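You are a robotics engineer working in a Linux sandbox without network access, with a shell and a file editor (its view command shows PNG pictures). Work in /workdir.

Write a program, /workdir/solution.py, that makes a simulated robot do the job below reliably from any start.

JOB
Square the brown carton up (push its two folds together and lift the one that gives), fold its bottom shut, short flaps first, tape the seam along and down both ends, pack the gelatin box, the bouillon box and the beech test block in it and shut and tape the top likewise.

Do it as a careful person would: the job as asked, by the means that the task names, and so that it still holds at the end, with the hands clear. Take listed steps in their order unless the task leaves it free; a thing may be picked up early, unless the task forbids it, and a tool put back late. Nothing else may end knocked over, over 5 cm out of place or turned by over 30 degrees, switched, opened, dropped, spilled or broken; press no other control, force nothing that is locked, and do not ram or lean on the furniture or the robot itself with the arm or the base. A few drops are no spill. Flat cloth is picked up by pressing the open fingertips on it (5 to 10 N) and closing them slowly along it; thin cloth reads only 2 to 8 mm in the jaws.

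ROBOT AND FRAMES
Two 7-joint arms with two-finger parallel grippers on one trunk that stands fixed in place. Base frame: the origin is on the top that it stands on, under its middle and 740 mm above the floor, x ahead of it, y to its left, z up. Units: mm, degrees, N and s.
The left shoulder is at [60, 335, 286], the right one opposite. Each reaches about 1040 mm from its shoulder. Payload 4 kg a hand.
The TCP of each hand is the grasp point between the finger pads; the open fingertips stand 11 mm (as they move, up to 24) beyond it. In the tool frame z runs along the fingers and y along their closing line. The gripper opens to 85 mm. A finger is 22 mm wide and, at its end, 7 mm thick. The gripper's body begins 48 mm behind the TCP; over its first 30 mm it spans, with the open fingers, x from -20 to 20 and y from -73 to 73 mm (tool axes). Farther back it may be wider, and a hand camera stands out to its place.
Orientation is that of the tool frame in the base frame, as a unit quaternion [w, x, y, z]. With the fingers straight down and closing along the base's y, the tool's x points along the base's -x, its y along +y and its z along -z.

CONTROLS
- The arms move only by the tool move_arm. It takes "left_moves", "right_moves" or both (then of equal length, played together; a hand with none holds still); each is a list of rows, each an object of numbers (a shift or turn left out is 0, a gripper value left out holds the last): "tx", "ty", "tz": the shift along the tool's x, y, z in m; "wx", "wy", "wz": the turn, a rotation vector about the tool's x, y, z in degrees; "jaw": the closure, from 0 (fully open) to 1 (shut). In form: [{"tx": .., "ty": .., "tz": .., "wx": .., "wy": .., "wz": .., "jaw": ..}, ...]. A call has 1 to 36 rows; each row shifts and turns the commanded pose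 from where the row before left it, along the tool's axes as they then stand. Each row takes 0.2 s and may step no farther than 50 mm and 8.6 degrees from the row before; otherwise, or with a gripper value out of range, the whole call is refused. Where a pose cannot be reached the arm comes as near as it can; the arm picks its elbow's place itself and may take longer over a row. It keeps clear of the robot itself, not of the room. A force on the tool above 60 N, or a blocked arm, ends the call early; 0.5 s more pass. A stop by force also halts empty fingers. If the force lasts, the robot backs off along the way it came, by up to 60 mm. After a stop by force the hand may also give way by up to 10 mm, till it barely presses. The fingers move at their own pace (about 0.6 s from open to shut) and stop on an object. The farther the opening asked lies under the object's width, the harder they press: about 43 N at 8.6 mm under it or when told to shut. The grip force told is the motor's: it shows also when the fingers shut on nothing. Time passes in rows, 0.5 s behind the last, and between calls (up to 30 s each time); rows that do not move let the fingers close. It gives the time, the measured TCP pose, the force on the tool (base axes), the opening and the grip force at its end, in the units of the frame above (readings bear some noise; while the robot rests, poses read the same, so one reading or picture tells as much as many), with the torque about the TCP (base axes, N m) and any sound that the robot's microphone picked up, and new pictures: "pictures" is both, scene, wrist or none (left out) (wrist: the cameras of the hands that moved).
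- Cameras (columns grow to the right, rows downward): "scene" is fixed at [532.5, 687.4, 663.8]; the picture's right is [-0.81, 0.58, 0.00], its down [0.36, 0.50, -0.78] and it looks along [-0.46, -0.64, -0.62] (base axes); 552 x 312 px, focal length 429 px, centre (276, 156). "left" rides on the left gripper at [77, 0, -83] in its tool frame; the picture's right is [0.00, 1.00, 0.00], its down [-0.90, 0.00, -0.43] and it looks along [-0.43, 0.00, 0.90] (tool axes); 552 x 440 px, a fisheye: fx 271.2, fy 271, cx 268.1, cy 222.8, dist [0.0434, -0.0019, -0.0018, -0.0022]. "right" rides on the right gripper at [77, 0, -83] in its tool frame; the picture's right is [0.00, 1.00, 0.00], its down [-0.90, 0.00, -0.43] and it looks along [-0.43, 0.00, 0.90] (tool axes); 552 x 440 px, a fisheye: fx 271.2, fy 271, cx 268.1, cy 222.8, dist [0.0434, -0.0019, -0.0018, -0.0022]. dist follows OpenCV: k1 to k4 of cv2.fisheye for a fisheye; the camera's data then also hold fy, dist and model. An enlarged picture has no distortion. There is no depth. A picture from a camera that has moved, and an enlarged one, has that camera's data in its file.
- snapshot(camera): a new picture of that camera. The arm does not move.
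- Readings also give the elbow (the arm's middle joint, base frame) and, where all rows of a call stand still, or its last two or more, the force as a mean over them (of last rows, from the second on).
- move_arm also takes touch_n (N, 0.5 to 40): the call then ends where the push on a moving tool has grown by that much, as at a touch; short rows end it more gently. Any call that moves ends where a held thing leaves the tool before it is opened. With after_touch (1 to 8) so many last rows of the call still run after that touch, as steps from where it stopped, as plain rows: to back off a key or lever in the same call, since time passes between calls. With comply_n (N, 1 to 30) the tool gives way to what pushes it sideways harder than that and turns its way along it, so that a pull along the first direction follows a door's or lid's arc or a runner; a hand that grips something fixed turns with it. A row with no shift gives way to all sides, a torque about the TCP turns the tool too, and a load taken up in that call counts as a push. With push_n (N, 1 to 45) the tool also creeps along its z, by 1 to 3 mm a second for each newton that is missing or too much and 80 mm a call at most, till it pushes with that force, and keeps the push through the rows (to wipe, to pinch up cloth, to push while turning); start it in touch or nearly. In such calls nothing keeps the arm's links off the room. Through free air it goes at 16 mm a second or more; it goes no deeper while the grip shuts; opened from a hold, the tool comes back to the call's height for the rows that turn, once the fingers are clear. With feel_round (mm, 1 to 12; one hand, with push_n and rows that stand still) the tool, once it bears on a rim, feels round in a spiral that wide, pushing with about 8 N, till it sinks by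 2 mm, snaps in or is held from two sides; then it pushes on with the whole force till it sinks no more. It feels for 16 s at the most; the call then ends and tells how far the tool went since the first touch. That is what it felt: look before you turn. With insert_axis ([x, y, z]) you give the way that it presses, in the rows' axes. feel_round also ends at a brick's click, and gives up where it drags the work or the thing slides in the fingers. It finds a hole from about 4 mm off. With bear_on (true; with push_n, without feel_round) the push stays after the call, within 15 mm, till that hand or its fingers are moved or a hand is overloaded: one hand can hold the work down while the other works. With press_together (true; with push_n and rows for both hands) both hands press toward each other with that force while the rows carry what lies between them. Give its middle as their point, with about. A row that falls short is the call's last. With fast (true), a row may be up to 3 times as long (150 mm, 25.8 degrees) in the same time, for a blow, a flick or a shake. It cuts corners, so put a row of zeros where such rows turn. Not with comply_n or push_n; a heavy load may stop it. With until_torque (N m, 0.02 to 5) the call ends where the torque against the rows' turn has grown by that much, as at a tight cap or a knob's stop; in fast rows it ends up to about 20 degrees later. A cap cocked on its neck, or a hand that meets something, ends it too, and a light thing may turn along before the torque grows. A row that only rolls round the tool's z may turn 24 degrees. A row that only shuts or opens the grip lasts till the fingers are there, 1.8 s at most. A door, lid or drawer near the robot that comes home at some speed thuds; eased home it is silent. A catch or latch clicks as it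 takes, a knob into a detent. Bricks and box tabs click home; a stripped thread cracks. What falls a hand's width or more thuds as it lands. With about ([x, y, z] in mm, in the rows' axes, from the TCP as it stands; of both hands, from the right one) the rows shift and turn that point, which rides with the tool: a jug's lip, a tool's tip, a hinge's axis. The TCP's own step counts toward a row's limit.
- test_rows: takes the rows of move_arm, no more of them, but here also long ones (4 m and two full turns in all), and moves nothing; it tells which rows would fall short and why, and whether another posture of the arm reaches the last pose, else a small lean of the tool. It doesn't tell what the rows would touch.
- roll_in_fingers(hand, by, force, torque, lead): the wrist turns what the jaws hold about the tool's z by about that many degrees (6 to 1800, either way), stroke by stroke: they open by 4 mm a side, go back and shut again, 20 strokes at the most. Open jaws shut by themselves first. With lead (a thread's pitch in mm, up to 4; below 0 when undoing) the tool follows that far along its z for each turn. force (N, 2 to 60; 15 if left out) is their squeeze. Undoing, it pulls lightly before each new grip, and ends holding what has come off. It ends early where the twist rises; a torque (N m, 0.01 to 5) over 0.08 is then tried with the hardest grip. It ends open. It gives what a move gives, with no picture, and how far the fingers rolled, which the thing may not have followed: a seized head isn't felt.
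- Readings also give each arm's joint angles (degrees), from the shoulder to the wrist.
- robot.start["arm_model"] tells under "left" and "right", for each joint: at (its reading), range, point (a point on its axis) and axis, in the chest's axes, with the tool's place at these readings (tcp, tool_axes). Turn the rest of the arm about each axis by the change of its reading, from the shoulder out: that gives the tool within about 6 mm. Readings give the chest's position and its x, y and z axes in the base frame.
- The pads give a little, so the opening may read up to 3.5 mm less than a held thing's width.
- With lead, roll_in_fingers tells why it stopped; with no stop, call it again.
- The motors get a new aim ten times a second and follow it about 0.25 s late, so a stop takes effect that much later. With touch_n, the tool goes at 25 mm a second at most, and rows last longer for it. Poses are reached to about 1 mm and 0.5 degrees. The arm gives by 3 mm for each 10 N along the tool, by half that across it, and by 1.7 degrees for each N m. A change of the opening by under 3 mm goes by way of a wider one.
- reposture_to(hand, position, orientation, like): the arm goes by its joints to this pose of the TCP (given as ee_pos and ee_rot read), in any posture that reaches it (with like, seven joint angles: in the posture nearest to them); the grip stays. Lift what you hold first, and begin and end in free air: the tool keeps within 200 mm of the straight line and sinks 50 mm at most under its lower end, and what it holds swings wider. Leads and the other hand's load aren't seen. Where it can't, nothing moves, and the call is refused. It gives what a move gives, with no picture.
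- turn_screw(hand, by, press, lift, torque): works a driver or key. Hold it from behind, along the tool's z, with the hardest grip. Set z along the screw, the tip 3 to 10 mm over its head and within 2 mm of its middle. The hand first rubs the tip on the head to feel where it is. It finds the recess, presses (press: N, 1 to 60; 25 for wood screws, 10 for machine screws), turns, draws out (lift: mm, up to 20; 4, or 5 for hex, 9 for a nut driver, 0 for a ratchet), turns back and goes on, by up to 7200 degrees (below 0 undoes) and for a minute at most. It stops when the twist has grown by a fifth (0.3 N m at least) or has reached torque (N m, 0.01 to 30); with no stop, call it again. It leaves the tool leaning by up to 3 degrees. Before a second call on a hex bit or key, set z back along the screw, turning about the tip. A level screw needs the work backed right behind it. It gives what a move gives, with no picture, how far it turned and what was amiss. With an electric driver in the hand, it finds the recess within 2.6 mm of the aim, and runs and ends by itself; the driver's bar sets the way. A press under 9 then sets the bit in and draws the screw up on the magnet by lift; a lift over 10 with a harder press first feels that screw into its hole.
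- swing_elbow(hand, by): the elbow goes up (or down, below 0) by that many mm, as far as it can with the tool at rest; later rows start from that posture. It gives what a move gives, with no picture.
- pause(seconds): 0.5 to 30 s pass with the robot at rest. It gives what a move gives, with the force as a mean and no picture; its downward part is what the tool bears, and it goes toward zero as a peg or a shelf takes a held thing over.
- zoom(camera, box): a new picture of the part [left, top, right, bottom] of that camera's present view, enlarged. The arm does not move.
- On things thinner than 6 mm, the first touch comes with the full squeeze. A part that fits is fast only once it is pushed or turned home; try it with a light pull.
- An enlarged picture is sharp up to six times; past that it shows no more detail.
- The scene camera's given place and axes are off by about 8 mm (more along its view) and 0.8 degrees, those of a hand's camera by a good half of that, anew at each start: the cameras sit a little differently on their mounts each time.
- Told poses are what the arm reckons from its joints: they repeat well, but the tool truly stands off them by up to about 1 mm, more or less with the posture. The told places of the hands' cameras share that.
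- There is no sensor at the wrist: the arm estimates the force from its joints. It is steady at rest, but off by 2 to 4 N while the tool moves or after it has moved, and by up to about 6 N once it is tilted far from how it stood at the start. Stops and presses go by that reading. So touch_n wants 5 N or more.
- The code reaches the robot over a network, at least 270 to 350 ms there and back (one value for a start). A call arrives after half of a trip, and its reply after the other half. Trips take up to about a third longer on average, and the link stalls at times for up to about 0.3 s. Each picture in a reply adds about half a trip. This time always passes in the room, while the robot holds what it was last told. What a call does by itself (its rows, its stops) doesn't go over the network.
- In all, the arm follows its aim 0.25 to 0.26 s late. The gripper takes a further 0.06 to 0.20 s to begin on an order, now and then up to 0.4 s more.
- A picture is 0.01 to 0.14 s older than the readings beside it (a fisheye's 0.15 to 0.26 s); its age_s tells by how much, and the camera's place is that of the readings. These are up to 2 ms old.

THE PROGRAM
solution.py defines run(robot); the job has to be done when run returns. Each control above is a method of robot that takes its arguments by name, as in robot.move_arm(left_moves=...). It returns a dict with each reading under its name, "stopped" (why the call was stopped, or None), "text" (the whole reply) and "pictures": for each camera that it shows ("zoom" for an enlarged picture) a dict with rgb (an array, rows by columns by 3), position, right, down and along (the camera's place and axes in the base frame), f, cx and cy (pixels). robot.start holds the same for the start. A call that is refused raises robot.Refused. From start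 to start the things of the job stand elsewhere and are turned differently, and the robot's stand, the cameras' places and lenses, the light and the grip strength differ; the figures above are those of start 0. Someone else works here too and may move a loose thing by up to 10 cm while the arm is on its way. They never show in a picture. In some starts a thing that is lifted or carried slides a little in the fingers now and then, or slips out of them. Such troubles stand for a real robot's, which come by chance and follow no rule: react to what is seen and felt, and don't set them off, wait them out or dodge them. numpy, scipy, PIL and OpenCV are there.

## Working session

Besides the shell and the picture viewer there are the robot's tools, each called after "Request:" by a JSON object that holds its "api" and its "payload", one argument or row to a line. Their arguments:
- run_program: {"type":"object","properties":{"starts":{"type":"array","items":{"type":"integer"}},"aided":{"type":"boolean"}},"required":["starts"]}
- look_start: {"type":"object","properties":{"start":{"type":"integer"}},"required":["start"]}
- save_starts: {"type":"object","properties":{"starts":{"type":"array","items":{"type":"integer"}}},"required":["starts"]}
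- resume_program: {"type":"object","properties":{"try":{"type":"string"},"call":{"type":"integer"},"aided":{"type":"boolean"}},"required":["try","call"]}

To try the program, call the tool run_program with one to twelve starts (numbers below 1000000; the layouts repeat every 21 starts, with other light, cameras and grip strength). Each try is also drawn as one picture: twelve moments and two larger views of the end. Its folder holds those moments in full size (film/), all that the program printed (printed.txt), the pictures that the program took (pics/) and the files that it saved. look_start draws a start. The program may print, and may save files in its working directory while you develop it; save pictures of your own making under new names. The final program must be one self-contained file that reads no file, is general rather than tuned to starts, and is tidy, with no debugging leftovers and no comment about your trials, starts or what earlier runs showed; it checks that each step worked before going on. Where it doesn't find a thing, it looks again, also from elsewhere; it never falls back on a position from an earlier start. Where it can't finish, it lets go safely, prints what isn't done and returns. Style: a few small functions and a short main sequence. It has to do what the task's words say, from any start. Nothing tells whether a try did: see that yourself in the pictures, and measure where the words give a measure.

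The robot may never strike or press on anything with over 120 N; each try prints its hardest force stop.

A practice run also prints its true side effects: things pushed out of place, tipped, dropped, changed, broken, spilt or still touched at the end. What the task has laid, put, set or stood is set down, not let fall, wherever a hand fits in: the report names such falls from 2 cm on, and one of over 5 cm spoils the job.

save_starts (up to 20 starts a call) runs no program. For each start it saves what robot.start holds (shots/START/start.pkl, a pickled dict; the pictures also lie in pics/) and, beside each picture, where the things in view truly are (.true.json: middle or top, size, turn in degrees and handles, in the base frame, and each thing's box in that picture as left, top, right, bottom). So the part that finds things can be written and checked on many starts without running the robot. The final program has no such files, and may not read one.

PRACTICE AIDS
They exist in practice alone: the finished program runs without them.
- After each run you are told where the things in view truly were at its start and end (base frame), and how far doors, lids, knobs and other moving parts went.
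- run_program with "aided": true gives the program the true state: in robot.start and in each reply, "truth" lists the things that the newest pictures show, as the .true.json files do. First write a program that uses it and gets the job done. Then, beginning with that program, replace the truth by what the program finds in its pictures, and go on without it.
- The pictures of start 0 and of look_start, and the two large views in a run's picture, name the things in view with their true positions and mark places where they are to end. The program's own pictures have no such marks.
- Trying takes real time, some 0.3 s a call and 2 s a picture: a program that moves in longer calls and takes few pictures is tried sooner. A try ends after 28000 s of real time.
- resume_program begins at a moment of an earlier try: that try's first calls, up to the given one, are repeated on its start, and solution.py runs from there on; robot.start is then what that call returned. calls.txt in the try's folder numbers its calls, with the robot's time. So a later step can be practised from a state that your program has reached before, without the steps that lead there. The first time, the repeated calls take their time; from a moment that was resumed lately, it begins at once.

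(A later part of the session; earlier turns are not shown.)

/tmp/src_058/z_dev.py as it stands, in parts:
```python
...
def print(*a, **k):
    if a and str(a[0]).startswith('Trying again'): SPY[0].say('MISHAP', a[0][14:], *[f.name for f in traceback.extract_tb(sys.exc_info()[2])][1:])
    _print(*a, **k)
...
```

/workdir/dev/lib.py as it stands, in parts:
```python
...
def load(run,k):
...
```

```bash
cd /workdir; cat src/z_dev.py; cat dev/lg.sh dev/mm.sh dev/ed.py dev/lib.py; cat dev/marg.py
```

```text
# ---- development wrapper (never part of the final file)
import pickle, time, glob, traceback, sys
np.set_printoptions(precision=1, suppress=True, linewidth=190)
exec(open('/workdir/dev/config.py').read())
class Spy:
    def __init__(s, robot):
        s.r, s.start, s.n, s.truth, s.fresh, s.Refused = robot, robot.start, 0, {}, set(), robot.Refused
        s.dry = robot.__class__.__name__ == 'Dry'
        s.log = open('/tmp/log.txt' if s.dry else 'log.txt', 'w', buffering=1)
    def say(s, *a): print(*a, file=s.log)
    def move_arm(s, **kw):
        s.n += 1; r = s.r.move_arm(**kw)
        extra = [l[:90] for l in r['text'].split('\n') if l and not l.startswith(('left_', 'right_', 'chest', 'clock', 'pictures')) and 'joints allow' not in l]
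        s.say(f"  #{s.n} t={r['clock']:.0f}", *[f"{h[0]}{np.array(r[h+'_ee_pos'])} F{np.round(r[h+'_ft_force']).astype(int)} w={r[h+'_grip_width']}/{r[h+'_finger_force']:.0f}" for h in HANDS if h + '_moves' in kw], *extra)
        if not s.dry and WATCH and any(f.name in WATCH for f in traceback.extract_stack()):
            cam = s.r.start['pictures'].get('scene') or s.__dict__.setdefault('cam', None) or s.r.snapshot(camera='scene')['pictures']['scene']; s.cam = cam
            d = s.focus() - cam['position']; u, v = (cam['f'] * (d @ cam[k]) / (d @ cam['along']) + cam[c] for k, c in (('right', 'cx'), ('down', 'cy')))
            u, v = np.clip(u, 50, 500), np.clip(v, 36, 275); s.r.zoom(camera='scene', box=[int(u - 48), int(v - 34), int(u + 48), int(v + 34)])
            for h in WATCH_HANDS: s.r.snapshot(camera=h)
        return r
    def reposture_to(s, **kw):
        try: r = s.r.reposture_to(**kw)
        except s.Refused as e: s.say('  REFUSED', kw['hand'], np.round(kw['position']), np.round(kw['like']), e); raise
        s.n += 1; h = kw['hand']; q = np.array(r[h + '_joint angles'])
        s.say(f"  #{s.n} t={r['clock']:.0f} hop {h[0]}{np.round(r[h+'_ee_pos']).astype(int)} q={q.round().astype(int)} off={np.abs(q-kw['like']).max():.0f}", r['stopped'] or '', *[np.round(kw['like'])] * bool(np.abs(q-kw['like']).max() > 10))
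        sc = s.__dict__.get('scene')
        if sc and h in sc.arms.held and not r['stopped']:
            kind = ('gun' if sc.carton.taped_as == 'upright' else '') if sc.arms.held[h][0] is sc.gun else 'item' * (sc.step > 12)
            if kind in DROP and np.random.rand() < DROP[kind]:
                del DROP[kind]; s.say('SIMULATED DROP', kind, 'tilt', np.degrees(np.arccos((sc.arms.chain[h].forward(q[None])[0][0] @ inv(sc.arms.held[h][1]))[2, 2] * .99999)).round())
                r = s.move_arm(**{h + '_moves': [dict(jaw=1 - (r[h + '_grip_width'] + 16) / 85)] * 4})
        return r
    def snapshot(s, camera):
        s.n += 1; r = s.r.snapshot(camera=camera)
        for t in r.get('truth') or []: s.truth[t['name'].replace('brown carton', 'c').strip()] = dict(t, n=s.n)
        return r
def true_state(spy, thing, since):
    t = {k: v for k, v in spy.truth.items() if v['n'] >= since}
    if isinstance(thing, Item) and thing.name in t:
        v = t[thing.name]; yaw = v["yaw"] + 90 * (thing.form[0] < thing.form[1])
        if thing.pose is not None: yaw += 180 * (heading(yaw) @ thing.pose[:3, 0] < 0)
        return lying_at(*v['centre'][:2], yaw), thing.form
    if isinstance(thing, Gun) and 'red tape gun' in t:
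        v = t['red tape gun']; thing.fell and spy.say('TRUE GUN', v); return lying_at(*v['centre'][:2], v['yaw']) @ pose([-89.2, -18.4, 0]), thing.form
    if isinstance(thing, Carton) and 'c' in t:
        A = spy.truth; v = t['c']; c = np.array(v['centre'], float)
        walls = sorted([(A[k]['n'], 180 - A[k]['now'] if 'back' in k else A[k]['now']) for k in A if k.endswith('wall')])
        a = walls[-1][1] if walls else thing.form[0]
        if thing.stance == 'lying': return lying_at(*c[:2], v['yaw']) @ pose(75 * cos(a) * X), np.array([a, 0, 0])
        end = 'top' if thing.stance == 'upright' else 'bottom'; sg = 1 if end == 'top' else -1
        flaps = [np.mean([A[k]['now'] for k in (f'c {w} {end} flap' for w in ws) if k in t] or [thing.form[i + 1]]) for i, ws in enumerate((('left', 'right'), ('front', 'back')))]
        T = lying_at(*c[:2], v['yaw']); sg = np.sign((inv(T) @ thing.pose)[1, 3])
        T = T @ pose([75 * cos(a), sg * (75 * sin(a) + 2), 0])
        return T @ lying_at(0, 0, 180 * (T[:3, 0] @ thing.pose[:3, 0] < 0)), np.array([a if sg > 0 else 180 - a, *flaps])
class DevScene(Scene):
    def picture(s, h, masked=True):
        if s.robot.dry: return None
        shot = s.robot.snapshot(camera=h)['pictures'][h]; balls = np.vstack([TRUNK, *map(s.arms.balls, HANDS)])[:999 * masked]
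        p = Picture(shot, balls).correct(*s.calibration[h]); p.n = s.robot.n
        pickle.dump((h, {k: v for k, v in shot.items()}, balls), open(f'shot{p.n:03d}.pkl', 'wb'))
        return p
    def core_in_hand(s, h):
        return inv(s.arms.held[h][1]) @ s.gun.core if s.robot.dry else Scene.core_in_hand(s, h)
    def grip_on_gun(s, h):
        before = s.arms.held[s.gun_hand][1]
        if s.robot.dry: return before
        g = Scene.grip_on_gun(s, h); D = before @ inv(g); t = s.robot.truth.get('red tape gun', {})
        s.robot.say('GRIP roller moved', (D @ Gun.ROLLER - Gun.ROLLER)[:3, 3], 'tip', turn_of(D[:3, :3])[1].round(1),
                    'true centre', carried(g @ inv(s.arms.at(s.gun_hand)), np.array([t['centre']], float))[0] if t.get('n') == s.robot.n else '')
        return g
    def is_packed(s, item, p):
        ok = Scene.is_packed(s, item, p); s.robot.say("PACKED", item.name, p.n, ok); return ok
    def recognise(s, thing, pictures):
        if s.robot.dry: return True
        before = thing.pose, thing.form.copy(); t0 = time.process_time()
        ok = Scene.recognise(s, thing, pictures); seen = thing.pose, thing.form
        if before[0] is not None: thing.pose, thing.form = before
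        true = true_state(s.robot, thing, min(p.n for p in pictures)); thing.pose, thing.form = seen
        msg = f"see {thing.name} {[p.n for p in pictures]} ok={ok} q={np.round(s.quality,2).tolist()} {time.process_time()-t0:.1f}s"
        if ok: msg += f" at {thing.pose[:2,3]} {bearing(thing.pose[:3,0]):.1f} {thing.form}"
        if true and ok: D = inv(true[0]) @ thing.pose; msg += f" ERR {D[:2,3]} {bearing(D[:3,0]):.1f} true form {true[1]}"
        s.robot.say(msg)
        s.cases.append(dict(name=thing.name, stance=getattr(thing, 'stance', None), before=before, true=true, shots=[p.n for p in pictures], step=s.step))
        if USE_TRUTH and true: thing.pose, thing.form = true; return True
        if USE_TRUTH and before[0] is not None: thing.pose, thing.form = before; return True
        return ok
_print = print
def print(*a, **k):
    if a and str(a[0]).startswith('Trying again'): SPY[0].say('MISHAP', a[0][14:], *[f.name for f in traceback.extract_tb(sys.exc_info()[2])][1:])
    _print(*a, **k)
SPY = [None]
def zoom_at(robot, camera, point, half):
    r = robot.snapshot(camera=camera); cam = r['pictures'][camera]; d = point - cam['position']
    x, y, z = (d @ cam[k] for k in ('right', 'down', 'along')); rho = np.hypot(x, y)
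    k = cam['f'] / z if camera == 'scene' else cam['f'] * np.arctan2(rho, z) * (1 + 0.04 * np.arctan2(rho, z) ** 2) / rho
    u, v = np.clip(k * x + cam['cx'], half, 551 - half), np.clip(k * y + cam['cy'], half, cam['rgb'].shape[0] - 1 - half)
    robot.zoom(camera=camera, box=[int(u - half), int(v - half * 0.8), int(u + half), int(v + half * 0.8)])
    return {t['name']: t for t in r.get('truth') or []}
def state_of(scene):
    a = scene.arms
    return dict(n=scene.robot.n, reply={k: v for k, v in a.reply.items() if k not in ('pictures', 'truth')}, aim=a.aim, furniture=a.furniture, truth=scene.robot.truth,
                things=[(t.pose, t.form, getattr(t, 'stance', None), t in a.things) for t in [scene.carton, scene.gun, *scene.items]],
                start={k: v for k, v in scene.robot.start.items() if k not in ('pictures', 'truth')},
                scene={k: getattr(scene, k) for k in ('calibration', 'bench', 'open_bench', 'site', 'gun_hand')})
def restore(spy, st):
    spy.start, spy.n, spy.truth = st['start'], st['n'], st['truth']; scene = DevScene(spy); a = scene.arms
    a.reply, a.aim, a.furniture = st['reply'], dict(st['aim']), st['furniture']; scene.__dict__.update(st['scene'])
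    for t, (T, form, stance, there) in zip(list(a.things), st['things']):
        t.pose, t.form = T, form if len(form) else t.form
        if stance: t.stance = stance
        if not there: a.things.remove(t)
    scene.gun.home, a.bench = scene.gun.pose, scene.bench
    scene.flat_place = lying_at(215, 0, 90) if scene.gun_hand == 'left' else lying_at(230, 0, -90)
    return scene
def run(robot, resume=None, stop=None):
    resume, stop = resume or RESUME, stop or STOP
    spy = SPY[0] = Spy(robot); k0 = 0; t0 = time.time()
    if resume:
        k0 = resume[1]; scene = restore(spy, pickle.load(open(glob.glob(f'/workdir/runs/{resume[0]}')[0] + f'/state{k0:02d}.pkl', 'rb')))
    else: scene = DevScene(spy)
    spy.scene = scene; scene.cases = []; spy.focus = lambda: next(((scene.arms.at(h) @ inv(g) @ (Gun.ROLLER if t is scene.gun else np.eye(4)))[:3, 3] for h, (t, g) in scene.arms.held.items()), scene.carton.box()[0][:3, 3])
    if EXP:
        scene.arms.reply = robot.start; scene.arms.aim = {h: scene.arms.at(h) for h in HANDS}; scene.step = k0
        g = dict(globals(), scene=scene, spy=spy, robot=robot, arms=scene.arms, carton=scene.carton)
        try: exec(open(f'/workdir/dev/{EXP}.py').read(), g)
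        except Exception: spy.say(traceback.format_exc(limit=-4)); print('EXP FAILED')
        return
    for k, (name, step) in enumerate([*steps(scene), ('end', None)]):
        if k < k0: continue
        if not spy.dry: pickle.dump(state_of(scene), open(f'state{k:02d}.pkl', 'wb'))
        if k >= stop or not step: break
        scene.step = k; spy.say(f"STEP {k} {name}: call {spy.n} clock {scene.arms.reply['clock']:.0f} real {time.time()-t0:.0f}")
        try: attempt(scene, step, 1 if spy.dry else RETRY or 1)
        except Exception as e:
            spy.say(traceback.format_exc(limit=-4)); print('FAILED', k, name, repr(e)[:200]); break
        finally:
            if not spy.dry: pickle.dump(scene.cases, open('cases.pkl', 'wb'))
    print('reached', k, 'call', spy.n, 'clock', round(scene.arms.reply['clock']), 'real', round(time.time() - t0))
_is_taped = is_taped
def is_taped(carton, p, end):
    ok = _is_taped(carton, p, end); SPY[0].say('TAPED', end, p.n, ok); pickle.dump((carton.pose, carton.stance, end), open(f'taped{p.n}.pkl', 'wb')); return ok or not STRICT
#!/bin/bash
# lg.sh RUN [from-step] [hops] : compact log
sed -n "/STEP ${2:-}/,\$p" /workdir/runs/$1/log.txt | if [ -z "$3" ]; then grep -v ' hop .*off=[0-9] $'; else cat; fi | grep -E '^( +#|  REF|[A-Za-z<])' | grep -v '^Traceback' | sed -E 's/stopped in row ([0-9]+) \((.)[a-z]* hand\): the force on the tool changed.*/TOUCH \2\1/; s/true form/true/; s/ +/ /g; s/\[ /[/g; s/ \]/]/g; s/ok=True //; s/ [0-9.]+s at/ at/; s/hardest press.*//; s/it found no way there; nothing moved//; s/; the c[a-z ]*$//; s/ true \[\]//; s/stops so far.*//' | cut -c1-160
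#!/bin/bash
# mm.sh : reads lines "RUN FROM TO [python]" and runs marg.py on each
cd /workdir; export OMP_NUM_THREADS=1
xargs -d '\n' -P2 -I{} bash -c 'set -f; o=$(timeout 500 python3 dev/marg.py $0 2>&1 | grep -v -e WHY -e prefix -e "trunk other" | tr "\n" " "); echo "$o"' {} | sed -E 's/ +/ /g; s/reached 18 call [0-9]+ clock//; s/sc.site=lying_at//; s/real [0-9]+//'
import glob
def sub(old,new,count=1):
    hits=[f for f in glob.glob('/workdir/src/*.py') if old in open(f).read()]
    assert len(hits)==1,(hits,old[:70])
    s=open(hits[0]).read();assert count==0 or s.count(old)==count,(s.count(old),old[:70]);open(hits[0],'w').write(s.replace(old,new))
def span(a,b,new):
    hits=[f for f in glob.glob('/workdir/src/[a-y]*.py') if a in open(f).read()]
    assert len(hits)==1,(hits,a[:70])
    s=open(hits[0]).read();assert s.count(a)==1,a;i=s.index(a);j=s.index(b,i) if b else len(s);open(hits[0],'w').write(s[:i]+new+s[j:])
import sys,glob,pickle,json
for f in sorted(glob.glob('/workdir/src/[a-y]*.py')): exec(compile(open(f).read(),f,'exec'))
np.set_printoptions(precision=1,suppress=True,linewidth=170)
def state(run,k): return pickle.load(open(f'/workdir/runs/{run}/state{k:02d}.pkl','rb'))
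def shot(run,n):
    h,s,b=pickle.load(open(f'/workdir/runs/{run}/shot{n:03d}.pkl','rb')); p=Picture(s,b).correct(*state(run,int(sorted(glob.glob(f'/workdir/runs/{run}/state*'))[-1][-6:-4]))['scene']['calibration'][h]); p.rgb=flat(s); return p
def flat(s):
    angle=np.arccos(RAYS[...,2]); scale=np.polyval([*s['dist'][::-1],1],angle**2)/np.sinc(angle/np.pi)
    return cv2.remap(s['rgb'],(RAYS[...,:2]*scale[...,None]*(s['f'],s['fy'])+(s['cx'],s['cy'])).astype(np.float32),None,cv2.INTER_CUBIC)
def pic(path):
    s=json.load(open(path[:-4]+'.json')); s['rgb']=cv2.imread(path)[...,::-1].copy(); return s
def load(run,k):
    import types
    st=state(run,k); sc=Scene(types.SimpleNamespace(start=st['start'])); a=sc.arms
    a.reply,a.aim,a.furniture=st['reply'],dict(st['aim']),st['furniture']; sc.__dict__.update(st['scene'])
    for t,(T,form,stance,there) in zip(list(a.things),st['things']):
        t.pose,t.form=T,form if len(form) else t.form
        if stance: t.stance=stance
    a.bench=sc.bench; sc.gun.home=sc.gun.pose
    return sc
def best(arms,h,path,n=150):
    ch=arms.chain[h]; path=subdivided([path],40,10)[0]; runs=ch.follow(path,np.random.RandomState(0).uniform(ch.low,ch.high,(n,7))*0.85)
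    if not len(runs): return 0,-99,-99,None
    play=np.minimum(runs-ch.low,ch.high-runs).min((1,2)); room=arms.clearance(h,runs.reshape(-1,7),True,True).reshape(len(runs),-1).min(1)
    i=np.argmax(np.minimum(play,room/2)); return len(runs),round(play[i]),round(room[i]),runs[i]
"""marg.py RUN FROM TO [python]: dry run; tells small joint play / room of each worked path, and how held things travel"""
import sys;sys.path.insert(0,'/workdir/dev')
import dry2
from dry2 import *
OUT=[];TR={}
def who():
    f=sys._getframe(2)
    while f.f_code.co_name in('reach','approach','best_postures','picture_from','<listcomp>','bp'): f=f.f_back
    g=f
    while g and 'scene' not in g.f_locals: g=g.f_back
    return f"{g.f_locals['scene'].step}{f.f_code.co_name[:4]}"
def culprit(s,h,r):
    B=s.chain[h].balls(r,s.body(h));c=[]
    for i in range(1,B.shape[1]):
        b=B[:,i:i+1];c+=[(box_gap(b,*x).min(),f'F{k}@{i}') for k,x in enumerate(s.furniture)]
        if i>2: c+=[(ball_gap(b,TRUNK).min(),f'T@{i}')]
        if i<12: c+=[(box_gap(b,*t.box()).min(),f'{t.name[:3]}@{i}') for t in s.standing()]+[((b[...,2]-b[...,3]).min(),'top')]
    return min(c+[(ball_gap(B[:,11:],B[:,:4]).min(),'self'),(ball_gap(B[:,12:24],B[:,4:9]).min(),'self2')])[1]
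_bp=Arms.best_postures
def bp(s,paths):
    q=_bp(s,paths)
    for h,path in paths.items():
        ch=s.chain[h];r=ch.follow(subdivided([path],40,10)[0],q[h][None])
        if not len(r): OUT.append(f'{who()}.{h[0]}:lost'); continue
        P=np.minimum(r[0]-ch.low,ch.high-r[0]).min(0);room=s.clearance(h,r[0],True,True).min()
        if P.min()<1 or room<6: OUT.append(f'{who()}.{h[0]}:'+''.join(f'j{j+1}' for j in range(7) if P[j]<1)+f'r{room:.0f}'+culprit(s,h,r[0])*int(room<6))
    return q
Arms.best_postures=bp
_hop=Arms.hop
def hop(s,h,T,q):
    if h in s.held:
        t=TR.setdefault('t',[0,0,0]);t[0]=max(t[0],T[2,3]);t[1]+=1.1+np.abs(q-s.joints(h)).max()/21
    return _hop(s,h,T,q)
Arms.hop=hop
_put=dry2.put_down
def put(scene,h,goal,*a):
    t,g=scene.arms.held[h];_put(scene,h,goal,*a);z,sec,_=TR.pop('t')
    if t is scene.gun or z>270 or sec>12: OUT.append(f"[{scene.step}{t.name[:3]} {h[0]}{np.degrees(np.arccos(-g[2,2])):.0f} z{z:.0f} {sec:.0f}s]")
dry2.put_down=put
_restore=dry2.restore
def restore(spy,st):
    sc=_restore(spy,st)
    if st['n']<45: sc.site,sc.flat_place=sites(sc)
    exec(' '.join(sys.argv[4:]),globals(),dict(sc=sc));return sc
def sites(sc):
    c=copy(sc);c.map_bench=c.find_all=lambda p:0;c.take_stock([]);return c.site,c.flat_place
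dry2.restore=restore
d=sys.argv[1];k=int(sys.argv[2]);st=pickle.load(open(f'/workdir/runs/{d}/state{k:02d}.pkl','rb'));print(d[-7:],*sys.argv[4:],end=' ')
run(Dry(st['start'],st['reply']),(d,k),int(sys.argv[3]))
print('  ',*OUT,*[f'near{k[0]}{k[1]}-{k[2]}:{v}' for k,v in dry2.NEAR.items() if v<8])
```

```bash
cd /workdir; dev/lg.sh 058_start56 10 | head -60; ls runs/058_start56 | head -30 | tr '\n' ' '; ls runs/058_start56/film; grep -h STEP runs/058_start56/log.txt
```

```text
STEP 10 tape the bottom: call 187 clock 572 real 813
 #190 t=583 l[349.8 420. 380.3] F[-1 -1 0] w=85.1/0 r[350. -420.2 380.2] F[-2 0 -1] w=84.8/0
 REFUSED right [426. -556. 844.] [-101. 9. -60. 110. 27. -89. 31.] 
 REFUSED right [352. -631. 896.] [-93. 9. -77. 100. -24. -91. 51.] 
see tape gun [197] q=[0.89, -0.02] at [104.5 -509.9] 5.5 [1.] ERR [0.9 1.1] 0.5 true [1.]
 #198 t=608 r[106.9 -508.1 141.] F[0 -1 -2] w=53.5/0
 #199 t=614 r[112.5 -509.5 31.3] F[-1 1 -2] w=53.5/0
 #200 t=615 r[112.6 -509.3 31.6] F[-1 0 -2] w=22.1/35
 #202 t=618 r[112.4 -508.6 141.1] F[-1 -1 -7] w=22.1/35
see carton [204] q=[0.96, 0.02] at [229. 76.] -89.0 [89. 90. 44.5] ERR [-3.2 -1.9] 0.0 true [89.6 87.1 43.8]
 #205 t=631 l[225.9 2.5 195.] F[-2 0 14] w=86.8/3
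GRIP roller moved [1.2 -1. -2.9] tip 1.2 true centre [87.1 18.2 27.]
 #221 t=676 r[194.9 180.6 355.4] F[-1 0 -3] w=22.1/35
 #222 t=678 r[197.7 153.5 356.4] F[-3 8 -4] w=22.1/34
 #223 t=681 r[197.6 153.5 395.9] F[-2 6 -4] w=22.1/35
 #224 t=683 r[198.7 147.5 414.4] F[0 0 -2] w=22.1/35
 #225 t=685 r[199.8 136.4 414.] F[-1 1 1] w=22.1/35
 #226 t=688 r[205.6 91.9 413.6] F[-1 1 3] w=22.1/35
 #227 t=691 r[211.6 42.7 413.] F[-2 2 6] w=22.1/34
 #228 t=692 l[225.1 2.7 198.] F[-4 2 3] w=85.5/0 stopped in row 3 (left hand): the held thing left the tool
 #229 t=694 l[225.7 3.9 227.3] F[-3 0 -4] w=85.1/0
 #230 t=696 l[152.1 35. 215.6] F[-3 -3 2] w=17.2/0
 #231 t=698 l[152.1 35.6 203.4] F[-4 2 13] w=17.2/0
GRIP roller moved [0.5 0.6 -0.3] tip 0.2 true centre [87.4 18. 26.8]
 #233 t=703 r[217.5 -9.1 410.6] F[-2 -1 8] w=22.1/34
 #234 t=708 r[229.1 -109.6 387.4] F[-2 2 5] w=22.1/35
 #235 t=713 r[240. -199.9 343.] F[-1 1 -2] w=22.1/34
 #236 t=714 r[239.7 -200.4 333.1] F[-1 1 -3] w=22.1/35
 #237 t=715 r[240.6 -199.5 324.5] F[-1 2 -3] w=22.1/34
 #238 t=716 r[240.1 -199.8 316.] F[-1 2 -2] w=22.1/35
 #239 t=718 r[240.3 -199.5 307.6] F[-1 1 -3] w=22.1/35
 #240 t=719 r[240.4 -199.5 307.6] F[-1 1 -3] w=22.1/35
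 #241 t=721 r[241.3 -201.1 458.3] F[-1 1 -3] w=22.1/35
MISHAP the roller does not bear on the carton. tape_seam draw_tape finish press
 #242 t=724 l[127. 0.1 252.9] F[-3 0 -1] w=17.2/0
 #245 t=733 l[350.1 420.1 379.9] F[-1 -2 -2] w=85.1/0
GRIP roller moved [-1.2 0. -12.2] tip 2.2 true centre [88. 17.4 28.9]
 #253 t=752 r[111. -508.7 53.2] F[-1 1 -6] w=22.1/35
 #254 t=755 r[110.7 -508.8 32.] F[0 -1 -5] w=22.1/35 TOUCH r10
 #255 t=757 r[110.8 -508.8 32.] F[-2 0 -3] w=29.7/0
 #256 t=759 r[111.8 -508.2 141.8] F[-1 0 -2] w=29.7/0
 #260 t=771 l[350.1 420.1 379.9] F[-2 -1 -1] w=85.1/0 r[350.1 -420. 379.5] F[0 -1 -1] w=85.1/0
see carton [262, 264, 266, 268, 271, 273, 275, 277] q=[0.95, 0.01] at [205. 49.] -142.2 [91. 90. 55.] ERR [2.7 -2.] -0.3 true [90.9 87.9 53.2]
see carton [262, 264, 266, 268, 271, 273, 275, 277] q=[0.95, 0.01] at [205. 49.] -142.2 [91. 90. 55.] ERR [2.7 -2.] -0.3 true [90.9 87.9 53.2]
see tape gun [262, 264, 266, 268, 271, 273, 275, 277] q=[0.61, -0.03] at [99.5 -510.9] 5.3 [1.] ERR [-3.6 1.1] -0.8 true [1.]
see gelatin box [262, 264, 266, 268, 271, 273, 275, 277] q=[0.85, 0.01] at [430. 290.] -45.0 [85. 54. 30.] ERR [0. -1.4] 0.0 true [85. 54. 30.]
see bouillon box [262, 264, 266, 268, 271, 273, 275, 277] q=[0.73, 0.0] at [-52.5 113.5] 136.5 [75. 46. 32.] ERR [1.4 2.1] 1.5 true [75. 46. 32.]
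see beech test block [262, 264, 266, 268, 271, 273, 275, 277] q=[0.8, 0.0] at [12. 237.] -67.0 [40. 60. 35.] ERR [0.6 -1.3] 3.0 true [40. 60. 35.]
see tape gun [281] q=[0.9, -0.03] at [102.5 -509.9] 6.3 [1.] ERR [-0.5 1.7] 0.2 true [1.]
 #282 t=843 r[76.1 -512.9 141.1] F[0 0 -4] w=54.1/0
 #283 t=849 r[78.7 -512.7 30.1] F[-1 0 -2] w=54.1/0
 #284 t=850 r[78.3 -512.1 30.2] F[0 0 -3] w=23.1/34
 #286 t=853 r[78.6 -512.1 140.1] F[-1 0 -8] w=23.1/34
MISHAP out of reach for the right and the left arm. tape_seam draw_tape best_postures
 #287 t=856 l[349.9 419.7 450.] F[-1 0 -2] w=85.1/0
GRIP roller moved [0.1 -0.2 -0.9] tip -0.0 true centre [89.7 16.2 29.9]
 #291 t=864 r[78.4 -512.5 53.3] F[-1 -1 -5] w=23.1/35
 #292 t=867 r[78.3 -512.5 29.9] F[-1 -1 -3] w=23.1/34 TOUCH r10
 #293 t=868 r[78.3 -512.5 29.9] F[-1 -1 -2] w=31.7/0
 #294 t=870 r[78.7 -511.6 139.1] F[-1 0 -3] w=31.7/0
calls.txt cases.pkl film film.png log.txt pics printed.txt shot004.pkl shot006.pkl shot008.pkl shot010.pkl shot013.pkl shot015.pkl shot017.pkl shot019.pkl shot022.pkl shot036.pkl shot041.pkl shot056.pkl shot061.pkl shot069.pkl shot071.pkl shot075.pkl shot076.pkl shot083.pkl shot085.pkl shot089.pkl shot090.pkl shot102.pkl shot104.pkl 00_0s.png
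01_45s.png
02_95s.png
03_143s.png
04_209s.png
05_296s.png
06_373s.png
07_517s.png
08_721s.png
09_897s.png
10_1049s.png
11_1194s.png
STEP 0 find the things: call 0 clock 0 real 0
STEP 1 move the gelatin box out of the way: call 19 clock 62 real 111
STEP 2 move the bouillon box out of the way: call 36 clock 116 real 178
STEP 3 move the beech test block out of the way: call 56 clock 171 real 249
STEP 4 bring the carton within reach: call 56 clock 171 real 250
STEP 5 push the carton open: call 71 clock 214 real 307
STEP 6 square it up: call 85 clock 253 real 378
STEP 7 stand it bottom up: call 104 clock 305 real 463
STEP 8 turn it for taping: call 147 clock 444 real 650
STEP 9 fold the bottom shut: call 161 clock 482 real 700
STEP 10 tape the bottom: call 187 clock 572 real 813
```

```bash
cd /workdir; diff /tmp/src_057/f_job.py src/f_job.py | sed -n 1,400p | grep -n -A42 'def holding' | head -120; grep -n -A75 'def holding' /tmp/src_057/f_job.py | grep -v '^--' | sed -n 1,30p
```

```text
482:def holding(carton, x, y, height, aside=1):
483-    """A hand whose fingertips press on the long flaps: square across the seam, or leant aside for the tape gun."""
484-    R = leaning(heading(-43 * aside), 24 + 15 * aside)
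485-    return carton.pose @ touching(np.array([x, y, carton.rim + 2.5 + height]), R, -Z)
486-
487-
488-def hold_shut(scene, holder, postures):
489-    """Presses the long flaps down, and sees where that has left the carton."""
490-    arms, carton = scene.arms, scene.carton
491-    holds = [(62, 0, 100, 0), (62, 0, 46, 0), (62, 0, 44), (62, 0, -16)]
492-    arms.move(scene.approach(carton, lambda: {holder: [holding(carton, *hold) for hold in holds]}, postures), step=6, angle=5)
493-    shut = copy(carton)
494-    shut.form = np.array([carton.form[0], 90, 90])
495-    found = scene.fit(shut, [scene.picture(holder)], [carton.pose])
496-    if not (2 < arms.give(holder)[2] < 13 and found and near(found[0], carton.pose, 22, 9)):
497-        raise Failed("the long flaps do not lie shut under the fingers")
498-    carton.pose, carton.form = found[0], shut.form
499-
500-
501-def look_at_end(scene, end):
502-    """A picture of the seam and of one end of the carton."""
503-    arms, carton = scene.arms, scene.carton
504-
505-    def views():
506-        for h, across, height in itertools.product(HANDS[::1 if edge[1] > -end * 120 else -1], (0, -70, 70), (270, 330)):
507-            eye = carried(carton.pose, np.array([[end * 240, across, carton.rim + height]]))[0]
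508-            for up in (end * X, -Y, Y):
509-                yield h, view(eye, edge, carton.pose[:3, :3] @ up)
510-
511-    edge = carried(carton.pose, np.array([[end * LENGTH / 2, 0, carton.rim]]))[0]
```

```bash
cd /workdir; grep -A14 'def hold_shut' /tmp/src_058/f_job.py; cat dev/holds.py; for r in runs/057*; do echo $r $(tail -1 $r/printed.txt); grep MISHAP $r/log.txt | cut -c1-120 | head -4; done; grep -A32 'def tape_seam' /tmp/src_057/f_job.py
```

```text
def hold_shut(scene, holder, postures):
    """Presses the long flaps down, and sees where that has left the carton."""
    arms, carton = scene.arms, scene.carton
    holds = [(62, 0, 100, 0), (62, 0, 24, 0), (62, 0, 22), (62, 0, -16)]
    arms.move(scene.approach(carton, lambda: {holder: [holding(carton, *hold) for hold in holds]}, postures), step=6, angle=5)
    shut = copy(carton)
    shut.form = np.array([carton.form[0], 90, 90])
    found = scene.fit(shut, [scene.picture(holder)], [carton.pose])
    if not (2 < arms.give(holder)[2] < 10.5 and found and near(found[0], carton.pose, 22, 9)):
        raise Failed("the long flaps do not lie shut under the fingers")
    carton.pose, carton.form = found[0], shut.form


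def look_at_end(scene, end):
    """A picture of the seam and of one end of the carton."""
import re,glob,sys
for f in sorted(sum((glob.glob(f'/workdir/runs/{g}/log.txt') for g in sys.argv[1:]),[])):
    st={};out=[]
    for l in open(f):
        m=re.match(r'\s*#(\d+) t=(\d+)',l)
        if 'left the fingers' in l and l[0] in 'M<' and st:
            h=list(st)[0]; s=st.pop(h); out.append(f"{s['k']} {t-s['t']}s OUT")
        if not m: continue
        t=int(m[2])
        for h,p,o,F in re.findall(r'([lr])\[([^]]*)\] F\[[^]]*\] w=([\d.-]+)/(\d+)',l):
            z=float(p.split()[2]);o=float(o);F=int(F)
            if h not in st and F>6 and 20<o<62 and z<45: st[h]=dict(t=t,z=z,k='gun' if o<30 else 'bou' if o<48 else 'gel' if o<56 else 'blk',last=z)
            elif h in st and F<2 and 'left the tool' not in l: s=st.pop(h); out.append(f"{s['k']} {t-s['t']}s {s['last']-s['z']:+.0f}")
            elif h in st: st[h]['last']=z
    if out: print(f[14:-8],' | '.join(out))
runs/057_start22 reached 18 call 489 clock 1502 real 2259
MISHAP out of reach for the right and the left arm. fold_flaps bend_flaps approach reach best_postures
runs/057_start23 reached 2 call 142 clock 492 real 745
MISHAP a move ended early (out of reach). set_aside shift_item put_down reach travel <genexpr> glide glide glide glide f
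MISHAP a move ended early (out of reach). recover set_aside shift_item put_down reach travel <genexpr> glide glide glide
runs/057_start25 reached 18 call 528 clock 1601 real 2351
MISHAP out of reach for the right and the left arm. fold_flaps bend_flaps approach reach best_postures
runs/057_start26 reached 16 call 460 clock 1506 real 2049
MISHAP out of reach for the right and the left arm. fold_flaps bend_flaps approach reach best_postures
MISHAP out of reach for the right and the left arm. fold_flaps bend_flaps approach reach best_postures
runs/057_start27 reached 10 call 331 clock 1006 real 1449
MISHAP the roller does not bear on the carton. tape_seam finish press
MISHAP the carton is nowhere to be seen. recover find
runs/057_start28 reached 7 call 225 clock 760 real 1122
MISHAP the fingers missed the bouillon box. set_aside shift_item pick_up
MISHAP out of reach for the left and the right arm. stand_on_its_top roll_over approach reach best_postures
MISHAP out of reach for the left and the right arm. stand_on_its_top roll_over approach reach best_postures
runs/057_start30 reached 7 call 196 clock 656 real 1029
MISHAP the beech test block is not where it was. set_aside shift_item pick_up approach
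MISHAP out of reach for the left and the right arm. stand_on_its_top roll_over approach reach best_postures
MISHAP out of reach for the left and the right arm. stand_on_its_top roll_over approach reach best_postures
runs/057_start33 reached 16 call 518 clock 1670 real 2234
MISHAP the tape gun left the fingers. tape_seam pick_up shift move check_hold
MISHAP out of reach for the right and the left arm. fold_flaps bend_flaps approach reach best_postures
MISHAP out of reach for the right and the left arm. fold_flaps bend_flaps approach reach best_postures
runs/057_start35 reached 10 call 266 clock 838 real 1258
MISHAP the tape gun left the fingers. tape_seam reach travel <genexpr> glide glide hop reposture check_hold
MISHAP the tape gun is nowhere to be seen. recover find_all find
runs/057_start37 reached 2 call 114 clock 429 real 697
MISHAP the bouillon box left the fingers. set_aside shift_item put_down reach travel <genexpr> glide hop reposture check
MISHAP the beech test block left the fingers. recover set_aside shift_item pick_up shift move check_hold
runs/057_start39 reached 16 call 527 clock 1740 real 2334
MISHAP the right arm finds no free way. turn_upright roll_over look_at_carton picture_from reach travel free_way
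MISHAP the right arm finds no free way. turn_upright roll_over look_at_carton picture_from reach travel free_way
MISHAP out of reach for the right and the left arm. fold_flaps bend_flaps approach reach best_postures
MISHAP out of reach for the right and the left arm. fold_flaps bend_flaps approach reach best_postures
runs/057_start40 reached 16 call 534 clock 1748 real 2379
MISHAP the left arm finds no free way. set_aside shift_item rest withdraw reach travel free_way
MISHAP no arm can reach the bouillon box. pack first
MISHAP the long flaps jam on the short ones. fold_flaps
MISHAP out of reach for the right and the left arm. fold_flaps bend_flaps approach reach best_postures
def tape_seam(scene):
    """One hand holds the long flaps shut while the other draws the tape over them and down both ends."""
    arms, carton, gun = scene.arms, scene.carton, scene.gun
    h, holder = scene.gun_hand, OTHER[scene.gun_hand]
    arms.rest(*HANDS)
    grips = [pose([x, 0, 31], leaning(X, -lean)) for lean, x in ((45, 28), (45, 8), (52, -10), (58, -24), (68, -24), (25, 28))]
    grip = first((grip for grip in grips if arms.can(h, from_above(gun.pose @ grip))
                  and arms.can(h, Taping(scene, grip).outline())), "the tape gun")
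    pick_up(scene, gun, h, grip, 22)
    if not gun.fell:
        gun.home = gun.pose
    taping, ahead, beside = Taping(scene, grip), (62, 0, -16), (15, -55, -5)
    postures = arms.best_postures({h: taping.outline(), holder: [holding(carton, *hold) for hold in 4 * [ahead] + 5 * [beside]]})
    hold_shut(scene, holder, postures)
    arms.reach({h: taping.outline()}, postures)
    taping.grip = scene.grip_on_gun()
    taping.start()
    arms.shift([holder], 40 * Z, step=6)
    arms.move({holder: [holding(carton, 50, -58, 35), holding(carton, 15, -55, 12)]}, step=15, opening=17)
    arms.move({holder: holding(carton, *beside)}, step=4)
    taping.grip = scene.grip_on_gun()
    taping.finish()
    arms.move({holder: holding(carton, 15, -60, 60)}, step=10)
    arms.rest(holder)
    put_down(scene, h, gun.home)
    pictures = {end: look_at_end(scene, end) for end in (-1, 1)}
    scene.find(carton, list(pictures.values()))
    if not all(is_taped(carton, picture, end) for end, picture in pictures.items()):
        raise Failed("the tape does not lie along the seam and down both ends")
```

View /workdir/runs/058_start56/film/08_721s.png

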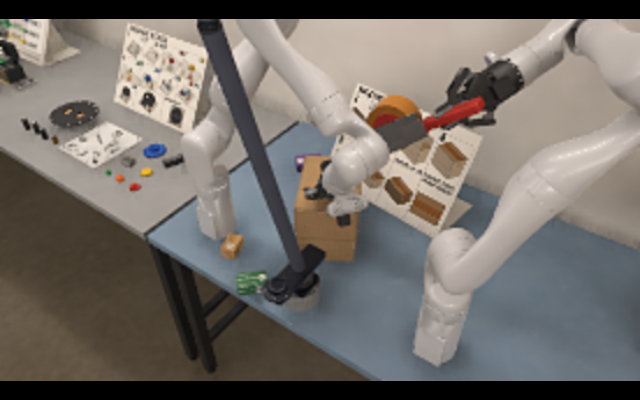

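```bash
cd /workdir; ls runs/058_start56/pics | sed -n '/^2[0-4]/p' | tr '\n' ' '; python3 - <<'E'
exec(open('dev/lib.py').read())
ims=[pickle.load(open(f'runs/058_start56/shot{n}.pkl','rb'))[1]['rgb'] for n in (204,220,232)]
cv2.imwrite('/tmp/v.png',np.hstack(ims)[...,::-1])
E
dev/lg.sh 057_start27 10 | head -32
```

```text
200_right.json 200_right.png 206_left.json 206_left.png 207_right.json 207_right.png 218_left.json 218_left.png 219_right.json 219_right.png 225_right.json 225_right.png 229_left.json 229_left.png 242_right.json 242_right.png 247_right.json 247_right.png STEP 10 tape the bottom: call 200 clock 619 real 911
 #203 t=630 l[350. 420. 379.9] F[2 0 1] w=84.8/0 r[349.7 -420.1 379.6] F[2 1 -1] w=85.1/0
see tape gun [205] q=[0.89, -0.05] at [181.3 531.6] -170.0 [] ERR [1.8 2.7] -0.0
 #206 t=639 l[153.8 525.4 141.] F[1 0 0] w=54.1/0
 #207 t=644 l[153.2 526.7 31.] F[0 1 2] w=54.1/0
 #208 t=646 l[153.3 526.7 31.2] F[1 0 2] w=22.1/26
 #209 t=648 l[154. 526.8 141.8] F[1 2 -5] w=22.1/28
see carton [211] q=[0.96, -0.04] at [236. -93.] -0.5 [89.2 90. 45.5] ERR [-2.7 -1.] -0.5 true [88.7 87.9 44.1]
 #212 t=661 r[304.1 -99.2 199.2] F[3 -1 29] w=86.1/1
GRIP roller moved [0. 0. 0.] tip 0.0 true centre [85.8 16.1 31.6]
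 #219 t=675 l[114.6 -87.8 334.5] F[2 -2 -4] w=22.1/27
 #220 t=677 l[140.5 -84.9 333.6] F[-6 -2 -4] w=22.1/27
 #221 t=678 l[142.9 -84.7 333.2] F[-8 -3 -4] w=22.4/27
 #222 t=681 l[145.8 -84.7 371.7] F[-5 -2 -6] w=22.4/27
 #223 t=682 l[148.6 -84.2 372.1] F[-6 -3 -6] w=22.4/27
 #224 t=684 l[153.6 -83.3 391.6] F[-5 -3 -7] w=22.4/27
 #225 t=686 l[161.7 -83.9 390.8] F[-8 -4 -4] w=22.7/26
 #226 t=687 l[161.9 -83.9 390.1] F[-8 -4 -2] w=23.0/27
 #227 t=689 l[205.7 -81.2 389.] F[-11 -7 -3] w=31.4/27
 #228 t=692 l[262.2 -73.3 388.4] F[-3 -3 1] w=22.1/27
 #229 t=694 l[262.3 -73.2 388.5] F[-3 -4 3] w=22.1/27
 #230 t=696 r[303.7 -100. 228.2] F[2 -1 -3] w=85.1/0
 #231 t=698 r[262.6 -135.1 215.8] F[2 -2 -1] w=16.6/0
 #232 t=700 r[262.6 -134.2 203.7] F[-1 -2 13] w=16.6/0
GRIP roller moved [0. 0. 0.] tip 0.0 true centre [88.8 17.4 39.5]
 #234 t=703 l[312.1 -68.8 383.] F[0 -2 -5] w=22.1/26
 #235 t=704 l[312.3 -69. 379.] F[1 -1 -5] w=22.1/27
 #236 t=705 l[313.1 -68.7 378.] F[2 -4 2] w=22.1/27
 #237 t=710 l[404.1 -60.6 356.2] F[-6 -4 0] w=23.0/27
 #238 t=714 l[490.6 -53.1 323.4] F[-4 -6 6] w=25.9/27
 #239 t=716 l[491.3 -53.2 324.5] F[-4 -6 4] w=25.9/27
 #240 t=719 l[512.7 -50.9 316.3] F[5 -8 11] w=25.9/26
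```

View /tmp/v.png

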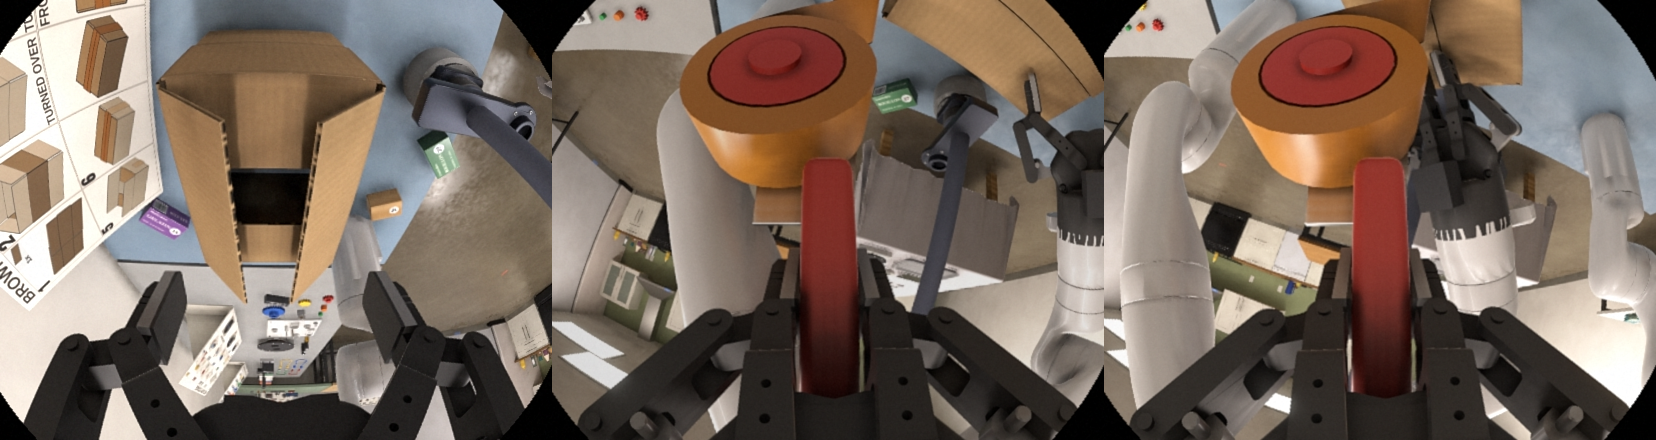

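```bash
cd /workdir; python3 - <<'E'
import re,glob
for f in sorted(glob.glob('runs/05[3-8]*/log.txt')):
    t=open(f).read()
    for m in re.finditer(r'STEP (10|17) .*?(?=STEP|\Z)',t,re.S):
        s=m[0]; out=[]
        for l in s.split('\n'):
            k=re.match(r'see carton \[([^]]*)\].* at \[([^]]*)\] (\S+)',l)
            if k: out.append('('+' '.join(f'{float(v):.0f}' for v in k[2].split())+f' {float(k[3]):.0f})')
            k=re.search(r'F\[([^]]*)\] w=1[67]\.\d/0',l)
            if k and int(k[1].split()[2])>5: out.append('b'+k[1].split()[2])
            k=re.search(r'[lr]\[([^]]*)\] F\[([^]]*)\] w=8[4-9]\.\d/\d',l)
            if k and int(k[2].split()[2])>6: out.append('H'+k[2].split()[2]+'@'+k[1].split()[2])
            if l.startswith('TAPED'): out.append(l.split()[-1][0])
            if l.startswith('MISHAP'): out.append('M:'+l[7:25]); break
        print(f[5:-8],m[1],*out)
E
```

```text
053_start0 10 (238 -90 -0) H14@193.7 b12 (243 -79 4)
053_start0 17 (230 -88 -2) H8@119.3 b8 (230 -88 1)
053_start12 10 (232 -90 1) H15@192.9 b11 (232 -90 3)
053_start12 17 (228 -94 2) H12@119.5 M:a move ended early
053_start3 10 (235 -88 1) H14@193.2 b16 (240 -86 2)
053_start3 17 (227 -88 0) H16@119.5 b15 (232 -86 2)
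056_start12 10 (240 -92 0) H10@193.3 M:the tape gun left 
056_start14 10 (231 84 -89) H10@192.1 M:the right arm find
057_start22 10 (234 -88 0) H16@193. b13 (234 -86 2) T T
057_start22 17 (228 -87 -2) H12@118.9 b13 (232 -88 0) F T
057_start25 10 (239 -86 2) H12@193.5 b11 (241 -84 4) T T
057_start25 17 (228 -78 -2) H11@119.8 b12 (223 -82 0) F T
057_start26 10 (241 -89 -1) H16@193.1 b13 (244 -92 -0) T T
057_start27 10 (236 -93 -0) H29@199.2 b13 M:the roller does no
057_start33 10 M:the tape gun left 
057_start35 10 (235 77 -88) H13@193.5 M:the tape gun left 
057_start39 10 (240 -89 0) H15@193.4 (240 -87 3) T T
057_start40 10 (236 -88 2) H13@193.4 b13 (238 -86 4) T T
058_start24 10 (242 -90 0) H13@194.4 M:the long flaps do 
058_start29 10 (242 -92 2) H13@194.8 M:the long flaps do 
058_start32 10 (240 -94 -0) H14@194.5 b14 (244 -84 -8) F M:the tape does not 
058_start34 10 (242 -90 1) H14@194.5 b10 M:a move ended early
058_start44 10 (232 76 -89) H14@194.3 M:the long flaps do 
058_start48 10 (245 -90 0) H14@194.2 M:the long flaps do 
058_start51 10 (238 -88 0) H14@194.3 M:the long flaps do 
058_start56 10 (229 76 -89) H14@195. b13 M:the roller does no
058_start58 10 (240 -92 1) H15@194. M:the long flaps do 
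```

```bash
cd /workdir; cat src/c_vision.py; cat dev/taped.py
```

```text
# ---------------------------------------------------------------- pictures

FOCAL, WIDE, HIGH = 240, 760, 520                # the distortion-free picture
RAYS = unit(np.dstack([*np.meshgrid(np.arange(WIDE) - WIDE / 2, np.arange(HIGH) - HIGH / 2),
                       np.full((HIGH, WIDE), FOCAL)])).astype(np.float32)
PIXELS = np.arange(HIGH * WIDE).reshape(HIGH, WIDE)
CAMERA = pose([77, 0, -83], axes([-0.4305, 0, 0.9026], Y))
TINTS = {"bench": (-0.10, 0.07), "brown": (0.22, -0.35), "green": (-0.22, -0.20),   # log red/green, log blue/green
         "purple": (0.16, 0.26), "red": (0.90, -0.17), "amber": (0.50, -0.80)}
FLOOR_TINT = (0.11, -0.19)


def view(eye, target, up):
    """The tool pose that has the hand's camera at eye and shows the target above the fingers."""
    along = np.subtract(target, eye)
    return pose(eye, axes(along, np.cross(along, up)) @ turn(X, -10)) @ inv(CAMERA)


class Picture:
    """A hand camera's picture, freed of the fisheye's distortion and of its colour cast."""

    def __init__(self, shot, robot_balls):
        self.told = self.pose = pose(shot["position"], axes(shot["along"], shot["right"]))
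        angle = np.arccos(RAYS[..., 2])
        scale = np.polyval([*shot["dist"][::-1], 1], angle ** 2) / np.sinc(angle / np.pi)
        source = RAYS[..., :2] * scale[..., None] * (shot["f"], shot["fy"]) + (shot["cx"], shot["cy"])
        rgb = cv2.remap(cv2.GaussianBlur(shot["rgb"].astype(np.float32), (0, 0), 0.6),
                        source.astype(np.float32), None, cv2.INTER_LINEAR)
        self.grey = rgb.mean(2).astype(np.uint8)
        self.tint = np.log((rgb[..., ::2] + 4) / (rgb[..., 1:2] + 4))
        self.clear = (rgb.max(2) > 25) & (angle < 1.0)
        for *centre, radius in carried(inv(self.pose), robot_balls).astype(np.float32):
            if norm(centre) > radius:
                self.clear &= RAYS @ np.array(centre) < np.sqrt(norm(centre) ** 2 - radius ** 2)

    def correct(self, mount, cast):
        self.pose, self.tint = self.told @ mount, self.tint - np.float32(cast)
        return self

    def unlike(self, tints):
        return np.min([norm(self.tint - np.float32(tint), axis=2) for tint in tints], 0)

    def votes(self, colours):
        """1 where a pixel has one of the colours, -1 where it has another, 0 where the robot hides it."""
        own = self.unlike(TINTS[name] for name in colours)
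        other = self.unlike(TINTS[name] for name in TINTS if name not in colours)
        return np.clip(3 * (other - own) / (other + own), -1, 1) * self.clear

    def floor(self, bench):
        """Which pixels show the floor past the bench's edge. It is nearly as brown as card and wood."""
        eye, rays = self.pose[:3, 3], RAYS @ self.pose[:3, :3].T
        past = ~within(eye - rays * eye[2] / np.minimum(rays[..., 2:], -0.01), bench)
        pale = self.unlike([FLOOR_TINT]) < self.unlike(TINTS.values())
        return cv2.morphologyEx(np.uint8(past & pale & self.clear), cv2.MORPH_OPEN, np.ones((4, 4))) > 0

    def pixels(self, points):
        local = (points - self.pose[:3, 3]) @ self.pose[:3, :3]
        return local[..., :2] * FOCAL / np.maximum(local[..., 2:], 10) + (WIDE / 2, HIGH / 2)

    def sample(self, image, points):
        return cv2.remap(image.astype(np.float32), self.pixels(points).astype(np.float32), None, cv2.INTER_LINEAR)

    def cover(self, image, solids):
        """The pixels of the image that these convex solids would cover."""
        pixels = self.pixels(solids)
        low = np.clip(pixels.min((0, 1)), 0, (WIDE - 1, HIGH - 1)).astype(int)
        high = np.clip(pixels.max((0, 1)) + 2, 1, (WIDE, HIGH)).astype(int)
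        mask = np.zeros((high - low)[::-1], np.uint8)
        for outline in ((pixels - low) * 16).astype(np.int32):
            cv2.fillConvexPoly(mask, cv2.convexHull(outline), 1, shift=4)
        return image[low[1]:high[1], low[0]:high[0]][mask.view(bool)]


def mount_error(pictures):
    """How a camera sits off its told place: rays to the same detail from two places have to meet."""
    sift, matcher, pairs = cv2.SIFT_create(contrastThreshold=0.015), cv2.BFMatcher(), []
    details = [(p, *sift.detectAndCompute(p.grey, p.clear.astype(np.uint8))) for p in pictures]
    for (one, spots, codes), (two, other_spots, other_codes) in itertools.combinations(details, 2):
        pairs += [((one.told, two.told), (spots[a.queryIdx].pt, other_spots[a.trainIdx].pt))
                  for a, b in matcher.knnMatch(codes, other_codes, 2) if a.distance < 0.75 * b.distance]
    places, pixels = map(np.array, zip(*pairs))
    rays = unit(np.insert(pixels - 0.25 - (WIDE / 2, HIGH / 2), 2, FOCAL, axis=2))

    def mount(x):
        return pose(3 * x[:3], Rotation.from_rotvec(0.3 * x[3:], degrees=True).as_matrix())

    def misses(x):
        T = places @ mount(x)
        way = unit(T[:, 1, :3, 3] - T[:, 0, :3, 3])
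        a, b = np.cross(way, (T[..., :3, :3] @ rays[..., None])[..., 0].swapaxes(0, 1))
        return FOCAL * (np.cross(a, b) * way).sum(1) / np.hypot(norm(a, axis=1), norm(b, axis=1))

    x = np.zeros(6)
    for limit in (3, 1, 0.5):
        x = least_squares(lambda x: np.r_[limit * np.arctan(misses(x) / limit), 0.4 * x], x).x
    return mount(x)


def climb(score, x, steps, halvings):
    """Pattern search for the highest score. Returns its place."""
    x, best = np.array(x, float), score(np.array(x, float))
    single = np.diag(steps)[np.nonzero(steps)]
    pairs = [a + sign * b for a, b in itertools.combinations(single[:4], 2) for sign in (1, -1)]
    moves = np.vstack([single, *pairs])
    for scale in 0.5 ** np.arange(halvings + 1):
        before = None
        while best != before:
            before = best
            for move in np.vstack([moves, -moves]) * scale:
                while (value := score(x + move)) > best:
                    best, x = value, x + move
    return x


exec(open('/workdir/dev/lib.py').read())
import os
ims=[]
for f in sorted(glob.glob('/workdir/runs/'+sys.argv[1]+'/taped*.pkl')):
    run=f.split('/')[3];n=int(os.path.basename(f)[5:-4]);c=Carton();c.pose,c.stance,end=pickle.load(open(f,'rb'));p=shot(run,n)
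    ok=is_taped(c,p,end);print(run[-2:],n,end,ok,end='; ')
    if not ok:
        P=p.pixels(carried(c.pose,np.array([[end*x,y,z] for y in (-12,12,-40,40) for x,z in ((0,c.rim+3),(50,c.rim+3),(100,c.rim+3),(114,c.rim-14),(114,c.rim-30))],float)))
        m=P.mean(0).astype(int);im=cv2.resize(p.rgb[m[1]-65:m[1]+65,m[0]-65:m[0]+65],None,fx=3,fy=3,interpolation=cv2.INTER_CUBIC)
        for u in ((P-m+65.5)*3).astype(int): cv2.circle(im,tuple(map(int,u)),1,(0,0,255),-1)
        ims.append(im)
if ims: cv2.imwrite('/tmp/v.png',np.hstack(ims[:4])[...,::-1])
```

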